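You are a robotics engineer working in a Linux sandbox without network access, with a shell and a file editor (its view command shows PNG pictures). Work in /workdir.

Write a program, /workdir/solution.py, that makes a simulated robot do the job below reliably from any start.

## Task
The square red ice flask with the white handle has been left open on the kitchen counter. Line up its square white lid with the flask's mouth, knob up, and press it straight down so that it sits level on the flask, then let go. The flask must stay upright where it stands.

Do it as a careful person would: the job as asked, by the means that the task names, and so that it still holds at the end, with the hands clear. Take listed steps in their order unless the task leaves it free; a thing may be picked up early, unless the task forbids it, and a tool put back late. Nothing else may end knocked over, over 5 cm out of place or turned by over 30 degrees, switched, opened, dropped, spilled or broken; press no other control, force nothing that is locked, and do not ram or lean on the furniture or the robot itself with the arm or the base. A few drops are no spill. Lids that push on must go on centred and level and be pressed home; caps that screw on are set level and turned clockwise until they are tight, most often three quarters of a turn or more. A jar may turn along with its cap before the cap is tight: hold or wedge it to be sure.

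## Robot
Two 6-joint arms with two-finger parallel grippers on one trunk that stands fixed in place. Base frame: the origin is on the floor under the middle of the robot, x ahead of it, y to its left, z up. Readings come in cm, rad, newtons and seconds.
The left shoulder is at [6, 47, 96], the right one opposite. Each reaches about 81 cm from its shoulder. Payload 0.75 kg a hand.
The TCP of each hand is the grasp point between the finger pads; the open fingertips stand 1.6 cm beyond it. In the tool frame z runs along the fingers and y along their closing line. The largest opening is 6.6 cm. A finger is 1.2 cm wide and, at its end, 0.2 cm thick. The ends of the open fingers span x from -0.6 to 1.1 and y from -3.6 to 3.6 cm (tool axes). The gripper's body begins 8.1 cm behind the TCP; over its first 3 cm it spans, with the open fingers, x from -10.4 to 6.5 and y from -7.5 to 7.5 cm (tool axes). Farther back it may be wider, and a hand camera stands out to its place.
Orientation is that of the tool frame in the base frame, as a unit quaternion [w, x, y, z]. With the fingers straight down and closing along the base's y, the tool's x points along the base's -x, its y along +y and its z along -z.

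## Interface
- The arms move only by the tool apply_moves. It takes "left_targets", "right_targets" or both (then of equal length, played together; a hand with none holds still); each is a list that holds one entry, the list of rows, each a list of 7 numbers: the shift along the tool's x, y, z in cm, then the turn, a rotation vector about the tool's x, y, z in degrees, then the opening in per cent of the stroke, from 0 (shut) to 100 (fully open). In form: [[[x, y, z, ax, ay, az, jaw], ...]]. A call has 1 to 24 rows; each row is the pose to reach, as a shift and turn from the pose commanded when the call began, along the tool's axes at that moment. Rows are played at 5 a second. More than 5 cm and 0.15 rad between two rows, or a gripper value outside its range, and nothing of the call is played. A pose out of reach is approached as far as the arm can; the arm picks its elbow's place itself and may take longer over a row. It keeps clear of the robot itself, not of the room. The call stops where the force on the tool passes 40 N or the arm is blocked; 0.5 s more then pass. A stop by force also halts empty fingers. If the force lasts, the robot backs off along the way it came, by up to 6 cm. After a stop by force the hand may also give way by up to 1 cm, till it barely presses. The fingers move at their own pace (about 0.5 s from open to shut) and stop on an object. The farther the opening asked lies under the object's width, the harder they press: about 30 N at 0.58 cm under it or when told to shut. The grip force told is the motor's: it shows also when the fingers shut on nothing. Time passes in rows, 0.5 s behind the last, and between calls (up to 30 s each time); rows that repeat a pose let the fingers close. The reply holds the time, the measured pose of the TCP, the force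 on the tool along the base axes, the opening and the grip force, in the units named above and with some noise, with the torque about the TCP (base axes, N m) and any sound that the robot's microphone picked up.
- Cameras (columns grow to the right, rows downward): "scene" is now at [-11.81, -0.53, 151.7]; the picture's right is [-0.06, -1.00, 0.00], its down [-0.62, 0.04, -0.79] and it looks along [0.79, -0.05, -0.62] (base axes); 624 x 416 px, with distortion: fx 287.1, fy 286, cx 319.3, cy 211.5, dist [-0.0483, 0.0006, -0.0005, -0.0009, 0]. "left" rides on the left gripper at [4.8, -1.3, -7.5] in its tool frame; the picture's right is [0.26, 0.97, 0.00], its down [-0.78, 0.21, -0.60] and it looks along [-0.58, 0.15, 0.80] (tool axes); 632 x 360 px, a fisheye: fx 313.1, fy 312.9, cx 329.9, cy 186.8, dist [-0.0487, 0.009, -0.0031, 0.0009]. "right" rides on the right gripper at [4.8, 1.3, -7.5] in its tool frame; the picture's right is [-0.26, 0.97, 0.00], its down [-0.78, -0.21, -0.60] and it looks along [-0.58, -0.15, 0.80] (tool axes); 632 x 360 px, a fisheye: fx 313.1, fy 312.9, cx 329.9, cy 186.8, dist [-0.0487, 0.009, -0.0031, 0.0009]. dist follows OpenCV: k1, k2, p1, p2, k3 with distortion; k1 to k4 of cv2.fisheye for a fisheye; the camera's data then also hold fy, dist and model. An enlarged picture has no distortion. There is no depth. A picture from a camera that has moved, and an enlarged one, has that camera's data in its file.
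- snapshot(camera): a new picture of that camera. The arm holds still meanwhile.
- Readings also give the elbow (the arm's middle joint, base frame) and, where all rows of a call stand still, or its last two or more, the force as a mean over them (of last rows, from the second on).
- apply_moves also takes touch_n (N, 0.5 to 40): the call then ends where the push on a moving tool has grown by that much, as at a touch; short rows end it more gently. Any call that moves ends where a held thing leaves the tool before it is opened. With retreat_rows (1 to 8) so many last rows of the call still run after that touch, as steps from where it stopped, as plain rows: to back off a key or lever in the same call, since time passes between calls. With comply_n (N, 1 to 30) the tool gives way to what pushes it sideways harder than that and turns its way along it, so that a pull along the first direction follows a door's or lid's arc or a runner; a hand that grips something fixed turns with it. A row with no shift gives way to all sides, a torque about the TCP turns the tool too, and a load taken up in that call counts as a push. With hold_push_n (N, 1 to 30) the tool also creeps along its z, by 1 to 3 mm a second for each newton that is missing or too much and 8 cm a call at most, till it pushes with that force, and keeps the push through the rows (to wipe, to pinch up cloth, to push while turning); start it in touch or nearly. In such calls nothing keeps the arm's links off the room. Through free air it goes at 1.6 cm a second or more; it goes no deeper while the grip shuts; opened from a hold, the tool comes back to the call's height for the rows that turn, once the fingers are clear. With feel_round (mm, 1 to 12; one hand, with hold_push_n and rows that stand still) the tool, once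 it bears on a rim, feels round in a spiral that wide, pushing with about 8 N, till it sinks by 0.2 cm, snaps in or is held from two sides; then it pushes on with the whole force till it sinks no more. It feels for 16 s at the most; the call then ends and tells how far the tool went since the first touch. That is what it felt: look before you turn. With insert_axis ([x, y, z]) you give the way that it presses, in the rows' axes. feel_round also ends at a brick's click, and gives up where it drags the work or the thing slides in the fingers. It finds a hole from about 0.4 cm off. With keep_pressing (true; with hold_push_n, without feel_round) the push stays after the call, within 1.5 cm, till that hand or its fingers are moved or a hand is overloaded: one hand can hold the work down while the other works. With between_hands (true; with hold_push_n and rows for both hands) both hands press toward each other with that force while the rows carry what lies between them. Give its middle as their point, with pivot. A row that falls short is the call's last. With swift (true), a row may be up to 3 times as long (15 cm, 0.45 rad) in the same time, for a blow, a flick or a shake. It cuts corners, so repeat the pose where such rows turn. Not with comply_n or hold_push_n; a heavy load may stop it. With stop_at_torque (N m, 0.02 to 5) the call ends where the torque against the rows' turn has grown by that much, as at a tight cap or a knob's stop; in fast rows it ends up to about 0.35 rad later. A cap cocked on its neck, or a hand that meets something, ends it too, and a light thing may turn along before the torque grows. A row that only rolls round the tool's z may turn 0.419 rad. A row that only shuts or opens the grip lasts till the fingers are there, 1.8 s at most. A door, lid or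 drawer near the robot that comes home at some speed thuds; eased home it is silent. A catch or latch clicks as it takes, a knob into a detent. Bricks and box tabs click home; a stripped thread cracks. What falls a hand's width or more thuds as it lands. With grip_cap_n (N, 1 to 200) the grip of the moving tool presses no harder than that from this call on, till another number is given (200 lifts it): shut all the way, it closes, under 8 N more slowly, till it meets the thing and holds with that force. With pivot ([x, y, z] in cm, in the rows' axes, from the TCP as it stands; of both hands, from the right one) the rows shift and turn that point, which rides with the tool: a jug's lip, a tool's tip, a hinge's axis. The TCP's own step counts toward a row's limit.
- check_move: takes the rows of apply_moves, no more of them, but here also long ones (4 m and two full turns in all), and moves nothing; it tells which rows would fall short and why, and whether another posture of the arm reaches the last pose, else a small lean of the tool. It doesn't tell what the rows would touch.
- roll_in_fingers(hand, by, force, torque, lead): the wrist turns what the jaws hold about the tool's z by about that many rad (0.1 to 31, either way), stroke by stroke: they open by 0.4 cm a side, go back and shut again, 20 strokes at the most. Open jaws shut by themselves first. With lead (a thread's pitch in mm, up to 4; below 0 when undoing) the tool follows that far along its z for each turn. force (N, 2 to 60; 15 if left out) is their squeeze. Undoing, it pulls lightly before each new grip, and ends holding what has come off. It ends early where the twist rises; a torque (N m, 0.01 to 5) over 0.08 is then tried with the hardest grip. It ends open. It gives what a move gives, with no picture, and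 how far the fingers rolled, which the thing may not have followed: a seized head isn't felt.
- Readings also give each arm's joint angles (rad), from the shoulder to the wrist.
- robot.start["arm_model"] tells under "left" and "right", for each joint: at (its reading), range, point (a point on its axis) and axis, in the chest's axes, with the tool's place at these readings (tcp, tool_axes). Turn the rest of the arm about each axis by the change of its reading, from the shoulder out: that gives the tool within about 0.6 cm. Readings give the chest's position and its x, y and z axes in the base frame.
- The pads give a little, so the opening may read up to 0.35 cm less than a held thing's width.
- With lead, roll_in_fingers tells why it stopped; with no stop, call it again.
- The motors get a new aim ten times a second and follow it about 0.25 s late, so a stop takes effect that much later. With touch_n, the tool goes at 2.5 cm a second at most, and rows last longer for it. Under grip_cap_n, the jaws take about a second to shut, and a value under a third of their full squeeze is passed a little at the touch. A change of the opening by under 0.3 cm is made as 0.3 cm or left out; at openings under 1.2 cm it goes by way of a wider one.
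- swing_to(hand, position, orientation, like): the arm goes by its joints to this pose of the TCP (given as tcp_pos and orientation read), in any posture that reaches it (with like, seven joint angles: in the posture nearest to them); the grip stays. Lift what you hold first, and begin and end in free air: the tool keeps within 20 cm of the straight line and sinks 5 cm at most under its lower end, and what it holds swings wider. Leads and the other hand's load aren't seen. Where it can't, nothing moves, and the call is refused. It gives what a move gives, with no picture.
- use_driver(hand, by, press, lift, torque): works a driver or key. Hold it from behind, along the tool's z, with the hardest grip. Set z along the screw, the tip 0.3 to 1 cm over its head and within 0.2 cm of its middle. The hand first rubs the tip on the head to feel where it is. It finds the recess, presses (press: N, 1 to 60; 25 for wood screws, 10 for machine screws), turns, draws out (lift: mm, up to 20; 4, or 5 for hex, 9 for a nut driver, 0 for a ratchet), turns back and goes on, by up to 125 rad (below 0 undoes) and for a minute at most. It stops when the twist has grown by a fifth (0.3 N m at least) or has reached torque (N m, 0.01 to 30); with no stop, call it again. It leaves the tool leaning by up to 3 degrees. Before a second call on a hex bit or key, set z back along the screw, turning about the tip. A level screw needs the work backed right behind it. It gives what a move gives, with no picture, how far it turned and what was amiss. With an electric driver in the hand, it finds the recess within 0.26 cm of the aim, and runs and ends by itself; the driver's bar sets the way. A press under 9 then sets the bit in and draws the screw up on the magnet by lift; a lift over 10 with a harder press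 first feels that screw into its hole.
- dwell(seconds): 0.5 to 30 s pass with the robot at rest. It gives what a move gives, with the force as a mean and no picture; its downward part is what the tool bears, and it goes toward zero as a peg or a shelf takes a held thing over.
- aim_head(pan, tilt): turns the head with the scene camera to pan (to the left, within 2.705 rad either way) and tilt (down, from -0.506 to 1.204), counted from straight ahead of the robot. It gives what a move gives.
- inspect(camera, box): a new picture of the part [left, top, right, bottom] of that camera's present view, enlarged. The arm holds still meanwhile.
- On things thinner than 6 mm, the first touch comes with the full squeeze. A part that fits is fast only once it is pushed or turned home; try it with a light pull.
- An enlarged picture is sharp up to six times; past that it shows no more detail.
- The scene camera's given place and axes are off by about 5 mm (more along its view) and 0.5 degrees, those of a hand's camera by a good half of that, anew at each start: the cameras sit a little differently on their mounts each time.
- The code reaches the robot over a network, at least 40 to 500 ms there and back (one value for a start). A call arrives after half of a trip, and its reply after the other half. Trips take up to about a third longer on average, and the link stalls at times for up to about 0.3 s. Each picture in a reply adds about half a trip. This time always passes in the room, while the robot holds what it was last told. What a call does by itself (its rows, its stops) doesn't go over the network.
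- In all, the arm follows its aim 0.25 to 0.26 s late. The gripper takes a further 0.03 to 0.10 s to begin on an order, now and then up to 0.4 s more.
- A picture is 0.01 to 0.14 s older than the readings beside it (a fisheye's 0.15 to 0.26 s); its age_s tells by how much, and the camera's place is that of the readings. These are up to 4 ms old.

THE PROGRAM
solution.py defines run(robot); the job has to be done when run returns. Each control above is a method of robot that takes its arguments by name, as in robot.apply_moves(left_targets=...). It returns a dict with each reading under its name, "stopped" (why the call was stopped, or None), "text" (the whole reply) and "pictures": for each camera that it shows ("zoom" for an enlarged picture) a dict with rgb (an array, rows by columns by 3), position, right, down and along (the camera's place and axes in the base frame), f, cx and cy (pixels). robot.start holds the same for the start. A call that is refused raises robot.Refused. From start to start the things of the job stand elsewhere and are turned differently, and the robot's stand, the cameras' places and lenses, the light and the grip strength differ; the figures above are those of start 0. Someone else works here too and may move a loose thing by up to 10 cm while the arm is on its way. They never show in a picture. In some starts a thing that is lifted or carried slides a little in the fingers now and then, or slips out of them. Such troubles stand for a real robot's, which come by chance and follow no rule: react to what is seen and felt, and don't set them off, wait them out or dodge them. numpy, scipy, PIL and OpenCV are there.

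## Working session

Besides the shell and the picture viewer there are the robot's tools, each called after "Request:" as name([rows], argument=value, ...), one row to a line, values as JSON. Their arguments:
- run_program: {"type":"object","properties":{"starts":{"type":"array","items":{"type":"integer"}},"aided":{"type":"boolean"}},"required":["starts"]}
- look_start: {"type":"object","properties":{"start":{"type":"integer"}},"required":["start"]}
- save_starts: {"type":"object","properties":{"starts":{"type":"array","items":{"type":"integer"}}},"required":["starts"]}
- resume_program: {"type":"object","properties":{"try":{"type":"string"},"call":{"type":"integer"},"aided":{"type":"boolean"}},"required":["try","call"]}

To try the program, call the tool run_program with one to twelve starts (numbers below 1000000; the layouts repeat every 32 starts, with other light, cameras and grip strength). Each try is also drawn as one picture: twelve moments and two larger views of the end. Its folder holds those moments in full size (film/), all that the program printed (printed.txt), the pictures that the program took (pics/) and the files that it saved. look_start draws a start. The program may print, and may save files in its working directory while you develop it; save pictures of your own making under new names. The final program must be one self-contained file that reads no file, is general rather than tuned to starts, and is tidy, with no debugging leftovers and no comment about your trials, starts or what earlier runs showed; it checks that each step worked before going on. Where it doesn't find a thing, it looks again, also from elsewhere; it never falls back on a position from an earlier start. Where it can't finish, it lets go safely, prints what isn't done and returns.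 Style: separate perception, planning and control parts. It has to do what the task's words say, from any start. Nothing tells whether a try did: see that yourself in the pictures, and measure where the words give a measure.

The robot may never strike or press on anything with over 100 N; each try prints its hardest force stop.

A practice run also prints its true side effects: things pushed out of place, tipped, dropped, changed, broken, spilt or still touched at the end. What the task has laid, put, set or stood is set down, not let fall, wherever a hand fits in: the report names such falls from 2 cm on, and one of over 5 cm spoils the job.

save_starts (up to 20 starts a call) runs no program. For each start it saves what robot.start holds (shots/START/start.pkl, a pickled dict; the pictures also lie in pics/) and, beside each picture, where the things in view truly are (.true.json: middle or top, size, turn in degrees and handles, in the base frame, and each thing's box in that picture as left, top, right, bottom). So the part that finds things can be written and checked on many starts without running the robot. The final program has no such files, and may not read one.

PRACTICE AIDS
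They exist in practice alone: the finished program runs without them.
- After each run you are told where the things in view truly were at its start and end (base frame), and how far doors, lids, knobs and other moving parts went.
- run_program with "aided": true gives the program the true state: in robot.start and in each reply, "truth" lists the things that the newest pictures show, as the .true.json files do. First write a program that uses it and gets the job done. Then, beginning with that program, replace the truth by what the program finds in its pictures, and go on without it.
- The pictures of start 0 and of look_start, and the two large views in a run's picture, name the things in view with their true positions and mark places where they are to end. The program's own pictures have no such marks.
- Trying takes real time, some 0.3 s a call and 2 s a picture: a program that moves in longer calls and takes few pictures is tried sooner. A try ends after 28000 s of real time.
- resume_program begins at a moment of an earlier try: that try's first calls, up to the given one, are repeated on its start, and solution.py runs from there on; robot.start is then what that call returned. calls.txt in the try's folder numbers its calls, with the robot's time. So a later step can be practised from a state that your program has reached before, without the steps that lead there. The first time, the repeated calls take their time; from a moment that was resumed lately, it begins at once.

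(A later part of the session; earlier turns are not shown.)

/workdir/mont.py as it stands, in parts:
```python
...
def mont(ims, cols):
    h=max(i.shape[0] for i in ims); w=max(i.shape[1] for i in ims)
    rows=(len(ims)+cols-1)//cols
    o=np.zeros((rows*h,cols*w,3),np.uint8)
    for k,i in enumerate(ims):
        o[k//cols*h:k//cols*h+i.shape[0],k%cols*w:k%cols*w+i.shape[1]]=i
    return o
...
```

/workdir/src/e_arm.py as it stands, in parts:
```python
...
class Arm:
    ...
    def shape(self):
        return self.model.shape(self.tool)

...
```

```bash
cd /workdir && sed -n 615,1045p solution.py
```

```text
# ======================================================================================
# Planning
# ======================================================================================
# A way is a list of stations. A station is a lid's place with the heading and pitch of the
# hand that would hold its knob there. Each entry may be an array, with one entry an option.

GRIP_HEIGHT = 3.9       # where the fingers' middle line crosses the knob, above the lid's underside
GRIP_LEAD = 0.3         # how far beyond the TCP it does so
LIFT = 3.0              # the gap under a carried lid
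PASSING = 19.0          # how far from the flask's middle the lid rises
HIGH_ROAD = COUNTER_TOP + FLASK_HEIGHT + 3.0
PITCHES = np.radians([19, 22, 25, 28, 31, 35, 40, 45, 50])
LOOKING_PITCH = np.radians(45)
MOST_TIP = np.radians(20)
RELAY_COST = 4.0
HOPELESS = 1e3

HAND_POINTS = np.vstack(HAND_SHAPE)
LID_POINTS = ring(LID_HALF, 0.0, 16)


def tool_axes(heading, pitch):
    """Axes with the fingers pointing `pitch` below the horizontal and the hand's camera under them."""
    return turn_about(2, heading) @ turn_about(1, QUARTER + np.asarray(pitch))


def tool_at(lid_p, heading, pitch):
    """The tool's position and axes at a station."""
    R = tool_axes(heading, pitch)
    return lid_p + GRIP_HEIGHT * UP - GRIP_LEAD * R[..., 2], R


def station_of(tool):
    """The station at which the tool has this pose."""
    x, y, z = fingers = tool.R[:, 2]
    return tool.p - GRIP_HEIGHT * UP + GRIP_LEAD * fingers, np.arctan2(y, x), np.arcsin(-z)


def eased(arm, lid_p, heading, pitch, flattest):
    """This station, with a flatter pitch where the arm would be nearly stretched out."""
    for _ in range(7):
        tight = arm.slack(*tool_at(lid_p, heading, pitch)) < 4.0
        pitch = np.where(tight, np.maximum(pitch - 0.05, flattest), pitch)
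    return lid_p, heading, pitch


def way_in(arm, lid_p, heading, pitch):
    """An empty hand's way to the knob: high up, a look from afar, a close look, and there."""
    ahead = turn_about(2, heading)[..., 0]
    far = lid_p - 9.5 * ahead + 5.5 * UP
    high = far - 4.0 * ahead + np.maximum(HIGH_ROAD - far[..., 2:], 2.0) * UP
    steep = np.maximum(pitch, LOOKING_PITCH)
    return [eased(arm, high, heading, steep, pitch), eased(arm, far, heading, steep, pitch),
            (lid_p - 2.0 * ahead + 2.2 * UP, heading, pitch), (lid_p, heading, pitch)]


def way_over(arm, world, start, goal, heading, pitch, turn, lift):
    """The lid's way: lifted, under way, over the goal, and there. It changes its level well beside the flask."""
    lifted, over = start + lift * UP, goal + LIFT * UP
    climb = (over - lifted)[..., 2:]
    out = (start - world.flask.p) * [1, 1, 0]
    beside = lifted - out * np.maximum(1.0 - PASSING / (np.linalg.norm(out, axis=-1, keepdims=True) + 1e-6), 0.0)
    middle = np.select([climb > 5.0, climb < -5.0], [beside + climb * UP, over - climb * UP], 0.5 * (lifted + over))
    first, second = (np.linalg.norm((middle - end)[..., :2], axis=-1) for end in (lifted, over))
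    return [(lifted, heading, pitch),
            eased(arm, middle, heading + turn * first / (first + second + 1e-6), pitch, pitch - MOST_TIP),
            (over, heading + turn, pitch), (goal, heading + turn, pitch)]


def along(way):
    """Tool positions and axes at and between a way's stations (axes: option, step)."""
    count = len(way)
    blend = np.stack([np.interp(np.arange(3 * count - 2) / 3, np.arange(count), row) for row in np.eye(count)], 1)
    places, headings, pitches = (np.stack(column, 1) for column in zip(*way))
    return tool_at(blend @ places, headings @ blend.T, pitches @ blend.T)


def placed(points, p, R):
    """Points given in some axes, in the base frame, for an array of poses of those axes."""
    return points @ np.swapaxes(R, -1, -2) + p[..., None, :]


def flask_distance(flask, points):
    """How far points are from the flask, with room for its handle on any side."""
    local = (points - flask.p) @ flask.R
    x, y, z = np.abs(local[..., 0]), np.abs(local[..., 1]), local[..., 2]

    def prism(half, corner, low, high):
        aside = np.hypot(np.maximum(x - half + corner, 0), np.maximum(y - half + corner, 0)) - corner
        return np.hypot(np.maximum(aside, 0), np.maximum(np.maximum(low - z, z - high), 0))

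    return np.minimum(prism(FLASK_HALF, 3.7, 0.0, FLASK_HEIGHT), prism(8.0, 4.3, 8.5, 13.0))


def share_in_sight(arm, eye, lid_p, p, R):
    """How much of the lid's edge the hand and the forearm leave in the head camera's sight, for each option."""
    rays = LID_POINTS + lid_p[:, None] - eye
    hidden = np.zeros(rays.shape[:2], bool)
    for part, (origin, axes) in [(part, (p, R)) for part in HAND_SHAPE[1:]] + [(FOREARM_SHAPE, arm.forearm(p, R))]:
        local_eye = (eye - origin)[:, None] @ axes
        crossings = np.stack([(side - local_eye) / (rays @ axes + 1e-9) for side in (part.min(0), part.max(0))])
        hidden |= crossings.min(0).max(2) < np.minimum(crossings.max(0).min(2), 1.0)
    return 1.0 - hidden.mean(1)


def penalty(value, fine, limit):
    """0 while the value is on the good side of `fine`, rising to 4 at the limit, hopeless beyond."""
    excess = np.maximum((value - fine) / (limit - fine), 0.0)
    return 4.0 * excess ** 2 + HOPELESS * (excess > 1.0)


def posture_cost(arm, world, p, R):
    """The cost of tool poses (axes: option, step): stretch, wrist singularity, flask and counter."""
    roll, bend = arm.wrist_angles(p, R)
    camera = placed(HAND_CAMERA, p, R)
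    headroom = np.maximum(camera[..., 2] - COUNTER_TOP, world.edge - 1.0 - camera[..., 0])
    slack = arm.slack(p, R).min(1)
    return (2.0 * penalty(slack, 5.5, 0.6) + 3.0 * penalty(slack, 3.0, 0.6)
            + penalty(bend.min(1), 0.35, 0.08) + penalty(bend.max(1), 1.5, 1.9)
            + penalty(np.abs(roll).max(1), 1.5, 2.4)
            + 2.0 * penalty(flask_distance(world.flask, placed(HAND_POINTS, p, R)).min((1, 2)), 3.0, 0.7)
            + 2.0 * penalty(headroom.min((1, 2)), 2.5, 0.6))


def carry_cost(arm, world, start, yaw, goal, heading, pitch, turn, holding):
    """The cost of taking, carrying and leaving the lid, for each option."""
    carried = along(way_over(arm, world, start, goal, heading, pitch, turn, 0.0 if holding else LIFT)[:-1])
    ways = [carried, along(way_in(arm, goal, heading + turn, pitch))]
    if not holding:
        ways.append(along(way_in(arm, start, heading, pitch)))
    p, R = (np.concatenate(column, 1) for column in zip(*ways))

    grip_p, grip_R = tool_at(start, heading, pitch)
    rim_in_tool = (placed(LID_POINTS, start, turn_about(2, yaw)) - grip_p[:, None]) @ grip_R
    gaps = flask_distance(world.flask, placed(rim_in_tool[:, None], *carried)).min(2)
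    sight = share_in_sight(arm, world.eye, goal, *tool_at(goal, heading + turn, pitch))
    return (posture_cost(arm, world, p, R) + 2.0 * penalty(sight, 0.45, -0.01)
            + 2.0 * penalty(gaps.min(1), np.minimum(2.5, gaps[:, 0]), np.minimum(0.7, gaps[:, 0] - 0.5))
            + penalty(np.maximum(np.abs(heading), np.abs(heading + turn)), 1.05, 1.5)
            + ((pitch - np.radians(38)) / 0.4) ** 2 + 0.5 * turn ** 2)


def combinations(*values):
    """Every combination of the values' entries, as one array each."""
    picks = np.meshgrid(*[np.arange(len(v)) for v in values], indexing="ij")
    return [np.asarray(v)[pick.ravel()] for v, pick in zip(values, picks)]


@dataclass(frozen=True)
class Carry:
    """One hand takes the lid from this heading and pitch, turns it and sets it down at the goal."""
    hand: str
    heading: float
    pitch: float
    turn: float
    goal: Pose
    closes: bool
    cost: float


def heading_to(arm, place):
    return np.arctan2(place[1] - arm.shoulder[1], place[0] - arm.shoulder[0])


def in_range(arm, places):
    return np.linalg.norm(places - arm.shoulder, axis=-1) < arm.upper + arm.fore + arm.tool - 1.0


def best_carry(arms, world, goal, failed):
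    """The cheapest way to bring the lid to the goal, or None. It shuns the headings of the failed carries."""
    lid, best = world.lid, None
    for hand, arm in arms.items():
        if not in_range(arm, np.array([goal.p, lid.p])).all():
            continue
        start, yaw, end, heading, pitch, turn = combinations(
            [lid.p], [lid.yaw], [goal.p], heading_to(arm, lid.p) + np.radians(np.arange(-70, 71, 4)), PITCHES,
            within_quarter(goal.yaw - lid.yaw) + QUARTER * np.array([-1, 0, 1]))
        cost = carry_cost(arm, world, start, yaw, end, heading, pitch, turn, False)
        cost += sum(3.0 * (np.abs(heading - carry.heading) < 0.15) for carry in failed if carry.hand == hand)
        k = cost.argmin()
        if cost[k] < (best.cost if best else HOPELESS):
            closes = goal.distance(world.seat) < 0.1
            best = Carry(hand, heading[k], pitch[k], turn[k], Pose.upright(goal.p, lid.yaw + turn[k]), closes, cost[k])
    return best


def counter_spots(world, gap=1.0):
    """Places along the counter's front where the lid lies clear of the flask, and the cost of their risk."""
    inset, y = combinations([3.0, 4.0, 5.5, 7.0, 9.0], np.arange(-43.0, 43.0, 1.5))
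    places = np.stack([world.edge + inset, y, np.full_like(y, world.flask.p[2])], 1)
    free = flask_distance(world.flask, places) > LID_HALF + gap
    return places[free], 2.0 * penalty(inset[free], 6.5, 2.9)


def rim_spots(arms, world):
    """Places where the lid rests on the rim, a little toward either arm, and the cost of their risk."""
    shift, heading = combinations([2.5, 3.5, 4.5], [heading_to(arm, world.seat.p) for arm in arms.values()])
    return world.seat.p - shift[:, None] * turn_about(2, heading)[..., 0], 1.0 + penalty(shift, 2.0, 4.6)


def relay_spots(arms, world):
    """Poses that both arms reach and from which one can close the flask, with that cost, cheapest first."""
    spots = []
    for place, risk in zip(*map(np.concatenate, zip(counter_spots(world), rim_spots(arms, world)))):
        if not all(in_range(arm, place) for arm in arms.values()):
            continue
        for arm in (arm for arm in arms.values() if in_range(arm, world.seat.p)):
            start, end, heading, last, pitch = combinations(
                [place], [world.seat.p], heading_to(arm, place) + np.radians(np.arange(-30, 21, 10)),
                heading_to(arm, world.seat.p) + np.radians([-20, -10, 0, 10, 20]), PITCHES[:7])
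            yaw = world.flask.yaw - (last - heading)
            cost = risk + carry_cost(arm, world, start, yaw, end, heading, pitch, last - heading, False)
            if not world.is_high(place):
                rims = placed(LID_POINTS, start + 10.0 * UP, turn_about(2, yaw))
                cost += 2.0 * penalty(flask_distance(world.flask, rims).min(1), 2.5, 0.7)
            if cost.min() < HOPELESS:
                spots.append((cost.min(), Pose.upright(place, yaw[cost.argmin()])))
    return sorted(spots, key=lambda spot: spot[0])


def plan_carry(arms, world, failed):
    """The next carry: onto the flask, or to a spot from where that is much easier. None if there is none."""
    best = best_carry(arms, world, world.seat, failed)
    total = best.cost if best else HOPELESS
    if not best or (total > RELAY_COST and not world.is_high(world.lid.p)):
        for cost, spot in relay_spots(arms, world)[:20]:
            if cost + RELAY_COST >= total:
                break
            carry = best_carry(arms, world, spot, failed)
            if carry and carry.cost + cost + RELAY_COST < total:
                best, total = carry, carry.cost + cost + RELAY_COST
    return best


def plan_parking(hand, arm, world, heading, pitch):
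    """The easiest carry of the held lid to the counter, so far from the flask that it may have been moved."""
    lid = world.lid
    places, risks = counter_spots(world, 13.0)
    start, yaw, spot, heading, pitch, turn = combinations(
        [lid.p], [lid.yaw], np.arange(len(places)), [heading], [pitch], np.radians(np.arange(-45, 46, 15)))
    cost = (risks[spot] + 0.05 * np.linalg.norm(places[spot] - start, axis=1)
            + carry_cost(arm, world, start, yaw, places[spot], heading, pitch, turn, True))
    k = cost.argmin()
    return Carry(hand, heading[k], pitch[k], turn[k], Pose.upright(places[spot[k]], lid.yaw + turn[k]), False, cost[k])


# ======================================================================================
# Control: one arm
# ======================================================================================

OPEN, AJAR, SHUT = 100.0, 52.0, 0.0     # per cent; ajar, the fingers just clear the knob
FAST, SLOW = 2.0, 0.6                   # cm a row

# Waist, shoulder and elbow stay this far beyond their command while they turn up or down.
LAG_RISING = np.array([-0.002, 0.006, 0.0])
LAG_FALLING = np.array([0.002, 0.043, 0.014])
STANDSTILL = np.array([0.0008, 0.0015, 0.004])      # a smaller step doesn't count as a turn
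JOINT_STIFFNESS = np.array([21500.0, 21500.0, 30000.0])     # N cm / rad
WRIST_STIFFNESS = 30000.0

REST_POSTURE = [-0.1, -0.45, 0.0, 1.9, 0.05, 1.15, -0.1]


class Arm:
    """Moves one hand, making up for the play in its joints and for the errors of its readings.

    Poses given to it and `tool` are as the head camera sees them; `reading` and `command` are
    as the motors count.
    """

    def __init__(self, robot, hand):
        self.robot, self.hand = robot, hand
        self.model = Kinematics(robot.start, hand)
        self.offset, self.twist = np.zeros(3), np.eye(3)
        self.jaw = OPEN
        self.read(robot.start)
        self.command = self.holding_command()

    def read(self, reply):
        w, x, y, z = reply[f"{self.hand}_orientation"]
        axes = Rotation.from_quat([x, y, z, w]).as_matrix()
        self.reading = Pose(np.array(reply[f"{self.hand}_tcp_pos"], float), axes)
        self.gap = reply[f"{self.hand}_finger_gap"]
        self.force = np.array(reply[f"{self.hand}_wrist_force"], float)

    @property
    def tool(self):
        return Pose(self.reading.p - self.offset, self.reading.R @ self.twist.T)

    @property
    def push(self):
        """How hard the tool presses down. The elbow's friction reads as a force along the arm, which is left out."""
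        x, y, z = self.model.wrist(self.reading.p, self.reading.R)
        return self.force[2] - z * (self.force[:2] @ [x, y]) / (x * x + y * y)

    @property
    def shape(self):
        return self.model.shape(self.tool)

    def calibrate(self, tool):
        """Take note that the tool has been seen at this pose."""
        self.offset, self.twist = self.reading.p - tool.p, squared(tool.R.T @ self.reading.R)

    def play(self, commands):
        """Run through these commands. False if the robot stopped the arm on the way."""
        poses = []
        for last, command in zip([self.command] + commands, commands):
            count = int(max(last.distance(command) / 3.5, last.angle(command) / 0.12)) + 1
            poses += [last.toward(command, (k + 1) / count) for k in range(count)]
        for first in range(0, len(poses), 24):
            steps = [self.command.inverse() @ pose for pose in poses[first:first + 24]]
            rows = [[*step.p.tolist(), *np.degrees(to_rotvec(step.R)).tolist(), self.jaw] for step in steps]
            try:
                reply = self.robot.apply_moves(**{f"{self.hand}_targets": [rows]})
            except self.robot.Refused as refusal:
                raise Setback(f"a move was refused ({refusal})") from refusal
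            self.read(reply)
            self.command = self.holding_command() if reply["stopped"] else self.command @ steps[-1]
            if reply["stopped"]:
                return False
        return True

    def command_for(self, angles, lag, R):
        """The command under which the main joints, with this lag, stand at these angles and the tool at R."""
        model = self.model
        return model.pose(angles - lag, model.forearm_axes(angles - lag) @ model.forearm_axes(angles).T @ R)

    def holding_command(self):
        """The command that the robot holds after a stop: it just bears the arm's weight."""
        angles = self.model.main_angles(self.reading.p, self.reading.R)
        return self.command_for(angles, 0.5 * (LAG_RISING + LAG_FALLING), self.reading.R)

    def commands_to(self, goal, pace):
        """Commands that lead the reading straight to the goal. A joint takes up its play before it turns back."""
        model, last = self.model, self.reading
        angles = model.main_angles(last.p, last.R)
        lag = angles - model.main_angles(self.command.p, self.command.R)
        trim = self.command_for(angles, lag, last.R).R.T @ self.command.R
        count = int(max(last.distance(goal), 25.0 * last.angle(goal)) / pace) + 1
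        commands, turned_at = [], angles
        for k in range(count):
            pose = model.within_reach(self.reading.toward(goal, (k + 1) / count))
            ahead = model.main_angles(pose.p, pose.R)
            rising, falling = ahead > turned_at + STANDSTILL, ahead < turned_at - STANDSTILL
            new_lag = np.select([rising, falling], [np.minimum(lag, LAG_RISING), np.maximum(lag, LAG_FALLING)], lag)
            if np.abs(new_lag - lag).max() > 0.015:
                commands.append(self.command_for(angles, new_lag, last.R @ trim))
            commands.append(self.command_for(ahead, new_lag, pose.R @ trim))
            turned_at = np.where(rising | falling, ahead, turned_at)
            last, angles, lag = pose, ahead, new_lag
        return commands

    def move(self, target, pace=FAST):
        """Go straight to the target. Near full stretch the joints' friction alone can stop a call."""
        goal = Pose(target.p + self.offset, target.R @ self.twist)
        holding = self.jaw == SHUT
        for _ in range(5):
            arrived = self.play(self.commands_to(goal, pace))
            if holding and not self.holds_something():
                raise Setback("the lid has slipped out of the fingers")
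            if arrived:
                return
        raise Setback(f"the {self.hand} arm is blocked")

    def settle(self, target):
        """Go to a near target and trim what is left over sideways."""
        for _ in range(3):
            self.move(target, SLOW)
            if np.all(np.abs(self.tool.p - target.p) < [0.12, 0.12, 0.7]):
                return

    def bear(self, force):
        """Push straight down with about this force. Each joint is wound up by its share, so nothing slides."""
        model, tool = self.model, self.reading
        angles = model.main_angles(tool.p, tool.R)
        out = turn_about(2, angles[0])[:, 0]
        levers = np.array([0.0, (tool.p - model.shoulder) @ out, (tool.p - model.elbow(angles)) @ out])
        lag = LAG_RISING * [0, 1, 1] - force * levers / JOINT_STIFFNESS
        droop = to_matrix(force * model.tool * np.cross(UP, tool.R[:, 2]) / WRIST_STIFFNESS)
        command = self.command_for(angles, lag, droop @ tool.R)
        return self.play([self.command.toward(command, share) for share in (0.25, 0.5, 0.75, 1.0, 1.0, 1.0)])

    def touch_down(self):
        """Sink gently till what the hand holds rests on something."""
        for _ in range(10):
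            height = self.reading.p[2]
            self.bear(4.0)
            if height - self.reading.p[2] < 0.25:
                return
        raise Setback("the lid finds nothing to rest on")

    def grip(self, jaw):
        self.jaw = jaw
        self.play([self.command] * 4)

    def holds_something(self):
        return self.jaw == SHUT and self.gap > 1.0

    def let_go(self):
        """Take the load off and rise from the lid before opening wide, so that no finger drags it."""
        self.bear(-4.0)
        self.grip(AJAR)
        self.move(self.tool.shifted(1.8 * UP), SLOW)
        self.grip(OPEN)

    def rest_pose(self):
        """A pose in front of the shoulder, short of the counter and out of the head camera's way."""
        return Pose(np.array([38.0, 1.05 * self.model.shoulder[1], 112.0]), tool_axes(0.0, np.radians(60)))

    def lookout_pose(self, edge):
        """A pose from which the hand's camera looks along the counter from this arm's side."""
        side = np.sign(self.model.shoulder[1])
        return Pose(np.array([edge - 2.0, 30.0 * side, 113.0]), tool_axes(-0.8 * side, np.radians(72)))

    def swing_to_rest(self):
        """Go to rest by the joints, which brings the wrist the right way round."""
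        rest = self.rest_pose()
        x, y, z, w = Rotation.from_matrix(rest.R).as_quat().tolist()
        try:
            reply = self.robot.swing_to(hand=self.hand, position=rest.p.tolist(), orientation=[w, x, y, z],
                                        like=REST_POSTURE)
        except self.robot.Refused:
            self.move(rest)
        else:
            self.read(reply)
            self.command = self.holding_command() if reply["stopped"] else rest


# ======================================================================================
# Control: the job
# ======================================================================================
```

```bash
cd /workdir && sed -n 1045,1275p solution.py
```

```text
# ======================================================================================

ROUNDS = 24
PRESS_FORCE = 30.0      # as read, which takes in some 6 N of the joints' friction
CREEP = np.array([0.08, 0.0, 0.0])      # how far the lid slides forward under the press

# Tolerances: sideways, turn, tilt.
ROUGHLY = np.array([0.8, np.radians(6), np.radians(4)])
LINED_UP = np.array([0.18, np.radians(1.5), np.radians(2.5)])
SEATED = np.array([0.35, np.radians(3), np.radians(2.5)])


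class Job:
    """Looks, plans one carry, does it, and looks again, till the lid is pressed on and seen to sit right."""

    def __init__(self, robot):
        self.arms = {hand: Arm(robot, hand) for hand in ("left", "right")}
        self.eyes = Eyes(robot)
        self.world = None
        self.in_hand = None     # the held lid's pose in the tool's axes
        self.failed = []        # the carries that haven't got hold of the lid where it lies now
        self.creep = CREEP      # how far the lid is expected to move while it is pressed and let go

    def close_flask(self):
        for arm in self.arms.values():
            arm.swing_to_rest()
        self.survey()
        tolerance = SEATED
        for _ in range(ROUNDS):
            carry = self.next_carry()
            lid_before = self.world.lid
            pressed = self.attempt(self.arms[carry.hand], carry)
            self.survey()
            lid, seat = self.world.lid, self.world.seat
            if lid.distance(lid_before) > 1.5:
                self.failed.clear()
            if pressed:
                if rests_at(lid, seat, tolerance):
                    return
                if rests_at(lid, seat, 1.5 * ROUGHLY):
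                    self.creep = np.clip(self.creep + 0.6 * (lid.p - seat.p) * [1, 1, 0], -0.45, 0.45)
                tolerance = np.minimum(1.2 * tolerance, 1.5 * SEATED)
        raise Unfinished("the lid doesn't sit squarely on the flask")

    def next_carry(self):
        """Plan a carry. Where there is none, something may have been misjudged, so look again from other angles."""
        models = {hand: arm.model for hand, arm in self.arms.items()}
        for k in range(len(HEAD_AIMS)):
            if k:
                self.survey(HEAD_AIMS[k:] + HEAD_AIMS[:k])
            carry = plan_carry(models, self.world, self.failed)
            if carry:
                return carry
        raise Unfinished("neither arm can bring the lid to the flask")

    def attempt(self, arm, carry):
        """Do one carry and end with the hand empty and at rest. True if the lid has been pressed onto the flask."""
        self.in_hand = None
        try:
            self.take(arm, carry)
            self.fly(arm, carry, self.world.lid.p, LIFT)
            if not carry.closes:
                self.set_down(arm, carry.goal, ROUGHLY)
                return False
            goal = carry.goal.shifted(-self.creep)
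            return rests_at(self.set_down(arm, goal, LINED_UP), goal, ROUGHLY) and self.press(arm)
        except Setback as setback:
            print(f"Starting afresh: {setback}.")
            if self.in_hand is None:
                self.failed.append(carry)
            elif arm.holds_something():
                with suppress(Setback):
                    self.park(arm, carry.pitch)
            return False
        finally:
            self.withdraw(arm)

    # ---------------------------------------------------------------------------- looking

    def survey(self, aims=HEAD_AIMS):
        """Find the lid and the flask, with both hands out of the way. If the head alone doesn't, either hand helps."""
        edge = self.world.edge if self.world else self.eyes.find_edge()
        for helper in (None, *self.arms.values()):
            lid_from_aside = helper and self.look_out(helper, edge)
            for aim in aims:
                eye = self.eyes.look(aim).position
                lid = self.eyes.find_lid(edge) or lid_from_aside
                flask = lid and self.eyes.find_flask(edge, lid)
                if flask:
                    self.world = World(eye, edge, flask, self.eyes.lying_lid(lid, flask))
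                    return
        raise Unfinished("the flask, or its lid with the knob up, is nowhere to be seen")

    def look_out(self, arm, edge):
        """Look along the counter with this hand's camera. The lid's pose, or None."""
        arm.move(arm.lookout_pose(edge))
        self.eyes.picture(arm.hand)
        lid = self.eyes.find_lid(edge, arm.hand)
        lid = lid and arm.tool @ arm.reading.inverse() @ lid
        arm.move(arm.rest_pose())
        return lid

    def sight_lying_lid(self, arm):
        """Learn from the hand's camera where the tool is, relative to the lying lid.

        A lid far from its expected place has been moved, unless the head camera has kept finding it in place.
        """
        lid = self.world.lid
        expected = arm.reading @ arm.tool.inverse() @ lid
        fit = fit_lid(self.eyes.picture(arm.hand), [expected], FROM_THE_HAND, arm.reading.p)
        stray = fit.pose.distance(expected)
        if fit.support < (LIKELY if stray < 1.5 else SURE) or stray > 3.2 + 2.0 * len(self.failed):
            raise Setback("the lid isn't where it was")
        arm.calibrate(lid @ fit.pose.inverse() @ arm.reading)

    def sight_held_lid(self, arm, height=None):
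        """Learn from the head camera where the held lid is. `height` is that of what it should rest on."""
        lid = arm.tool @ self.in_hand
        view = self.eyes.close_up(lid.p, 10.0)
        fit = fit_lid(view, [lid], HELD, arm.tool.p, arm_mask(view, arm.shape))
        if fit.support > LIKELY:
            lid = fit.pose if height is None else self.eyes.rested(fit.pose, height)
            arm.calibrate(self.tool_for(lid))
        return lid

    def check_flask(self, arm):
        """Make sure, as far as the arm and the held lid leave it in sight, that the flask is still in its place."""
        flask = self.world.flask
        fit = self.eyes.sight_flask([flask], SLIDING, arm.tool @ self.in_hand, arm.shape)
        gone = fit.support < 0.4 and fit.visible > 15.0
        if gone or (fit.support > SURE and not is_within(fit.pose, flask, ROUGHLY)):
            raise Setback("the flask isn't where it was")

    # ---------------------------------------------------------------------------- handling

    def tool_for(self, lid):
        """The tool's pose that puts the held lid at this pose."""
        return lid @ self.in_hand.inverse()

    def take(self, arm, carry):
        """Go in to the knob, guided by the hand's camera, and grip it."""
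        lid = self.world.lid
        high, far, near, there = (Pose(*tool_at(*s)) for s in way_in(arm.model, lid.p, carry.heading, carry.pitch))
        arm.move(high)
        arm.move(far)
        self.sight_lying_lid(arm)
        for _ in range(3):
            arm.move(near, SLOW)
            self.sight_lying_lid(arm)
            if arm.tool.distance(near) < 0.9 and arm.tool.angle(near) < np.radians(3):
                break
        arm.move(there.shifted(0.4 * UP), SLOW)
        arm.touch_down()
        in_hand = arm.tool.inverse() @ lid
        arm.bear(-2.0)
        arm.grip(SHUT)
        if abs(arm.gap - KNOB_WIDTH) > 0.4:
            raise Setback("the fingers have missed the knob")
        self.in_hand = in_hand

    def fly(self, arm, carry, start, lift):
        """Carry the lid till it hangs over its goal."""
        way = way_over(arm.model, self.world, start, carry.goal.p, carry.heading, carry.pitch, carry.turn, lift)
        lifted, middle, over, _ = (Pose(*tool_at(*station)) for station in way)
        arm.move(lifted, 1.0)
        if lift:
            self.sight_held_lid(arm)
            self.check_flask(arm)
        arm.move(middle, 1.5)
        arm.move(over, 1.5)

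    def set_down(self, arm, goal, tolerance):
        """Line the lid up over its goal and lower it straight down till it rests. Its pose then."""
        for attempt in range(4):
            if attempt:
                arm.move(arm.tool.shifted(1.5 * UP), SLOW)
            self.line_up(arm, goal, tolerance)
            self.check_flask(arm)
            arm.move(self.tool_for(goal.shifted(0.2 * UP)), SLOW)
            arm.touch_down()
            lid = self.sight_held_lid(arm, goal.p[2])
            if rests_at(lid, goal, tolerance * (1.25 + 0.2 * attempt)):
                break
        return lid

    def line_up(self, arm, goal, tolerance):
        """Bring the held lid right over its goal, a finger's width above it."""
        for _ in range(4):
            lid = self.sight_held_lid(arm)
            if is_within(lid, goal, tolerance) and lid.p[2] < goal.p[2] + 2.0:
                return
            arm.settle(self.tool_for(goal.shifted(1.3 * UP)))

    def press(self, arm):
        """Press the resting lid down. True if the force has been reached."""
        force = 0.4 * PRESS_FORCE
        for _ in range(5):
            if not arm.bear(force) or arm.push > PRESS_FORCE - 2.0:
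                return True
            force += min(PRESS_FORCE - arm.push, 8.0)
        return False

    def park(self, arm, pitch):
        """Put the held lid down on the counter: right below, or from above the rim well aside of the flask."""
        place, heading, _ = station_of(arm.tool)
        lid = Pose.upright(place, (arm.tool @ self.in_hand).yaw)
        if self.world.is_high(place):
            start = np.r_[place[:2], self.world.seat.p[2] + LIFT]
            world = replace(self.world, lid=Pose(start, lid.R))
            carry = plan_parking(arm.hand, arm.model, world, heading, pitch)
            self.fly(arm, carry, start, 0.0)
            lid = carry.goal
        arm.move(self.tool_for(Pose(np.r_[lid.p[:2], self.world.flask.p[2] + 0.5], lid.R)), SLOW)
        arm.touch_down()

    def withdraw(self, arm):
        """Let go, back away from the knob and return to rest."""
        if arm.jaw == SHUT:
            arm.let_go()
        place, heading, pitch = station_of(arm.tool)
        for station in way_in(arm.model, place, heading, pitch)[2::-1]:
            arm.move(Pose(*tool_at(*station)))
        arm.move(arm.rest_pose())


def run(robot):
    try:
        Job(robot).close_flask()
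        print("The lid is pressed onto the flask.")
    except (Unfinished, Setback, robot.Refused) as trouble:
        print(f"The flask is not closed: {trouble}.")
```

```bash
cd /workdir && python3 - <<'E'
import cv2, numpy as np
from mont import mont
names=['026_zoom','027_zoom','037_right','046_zoom','047_zoom','055_zoom','061_zoom','067_zoom','074_zoom','079_zoom','084_zoom','086_zoom']
ims=[]
for n in names:
    im=cv2.imread(f'runs/027_start6022/pics/{n}.png'); s=400/max(im.shape[:2]); im=cv2.resize(im,None,fx=s,fy=s,interpolation=cv2.INTER_AREA)
    cv2.putText(im,n,(4,16),0,0.55,(0,255,255),2); ims.append(im)
cv2.imwrite('view/f6022.png',mont(ims,4))
E
```

```text
(no output)
```

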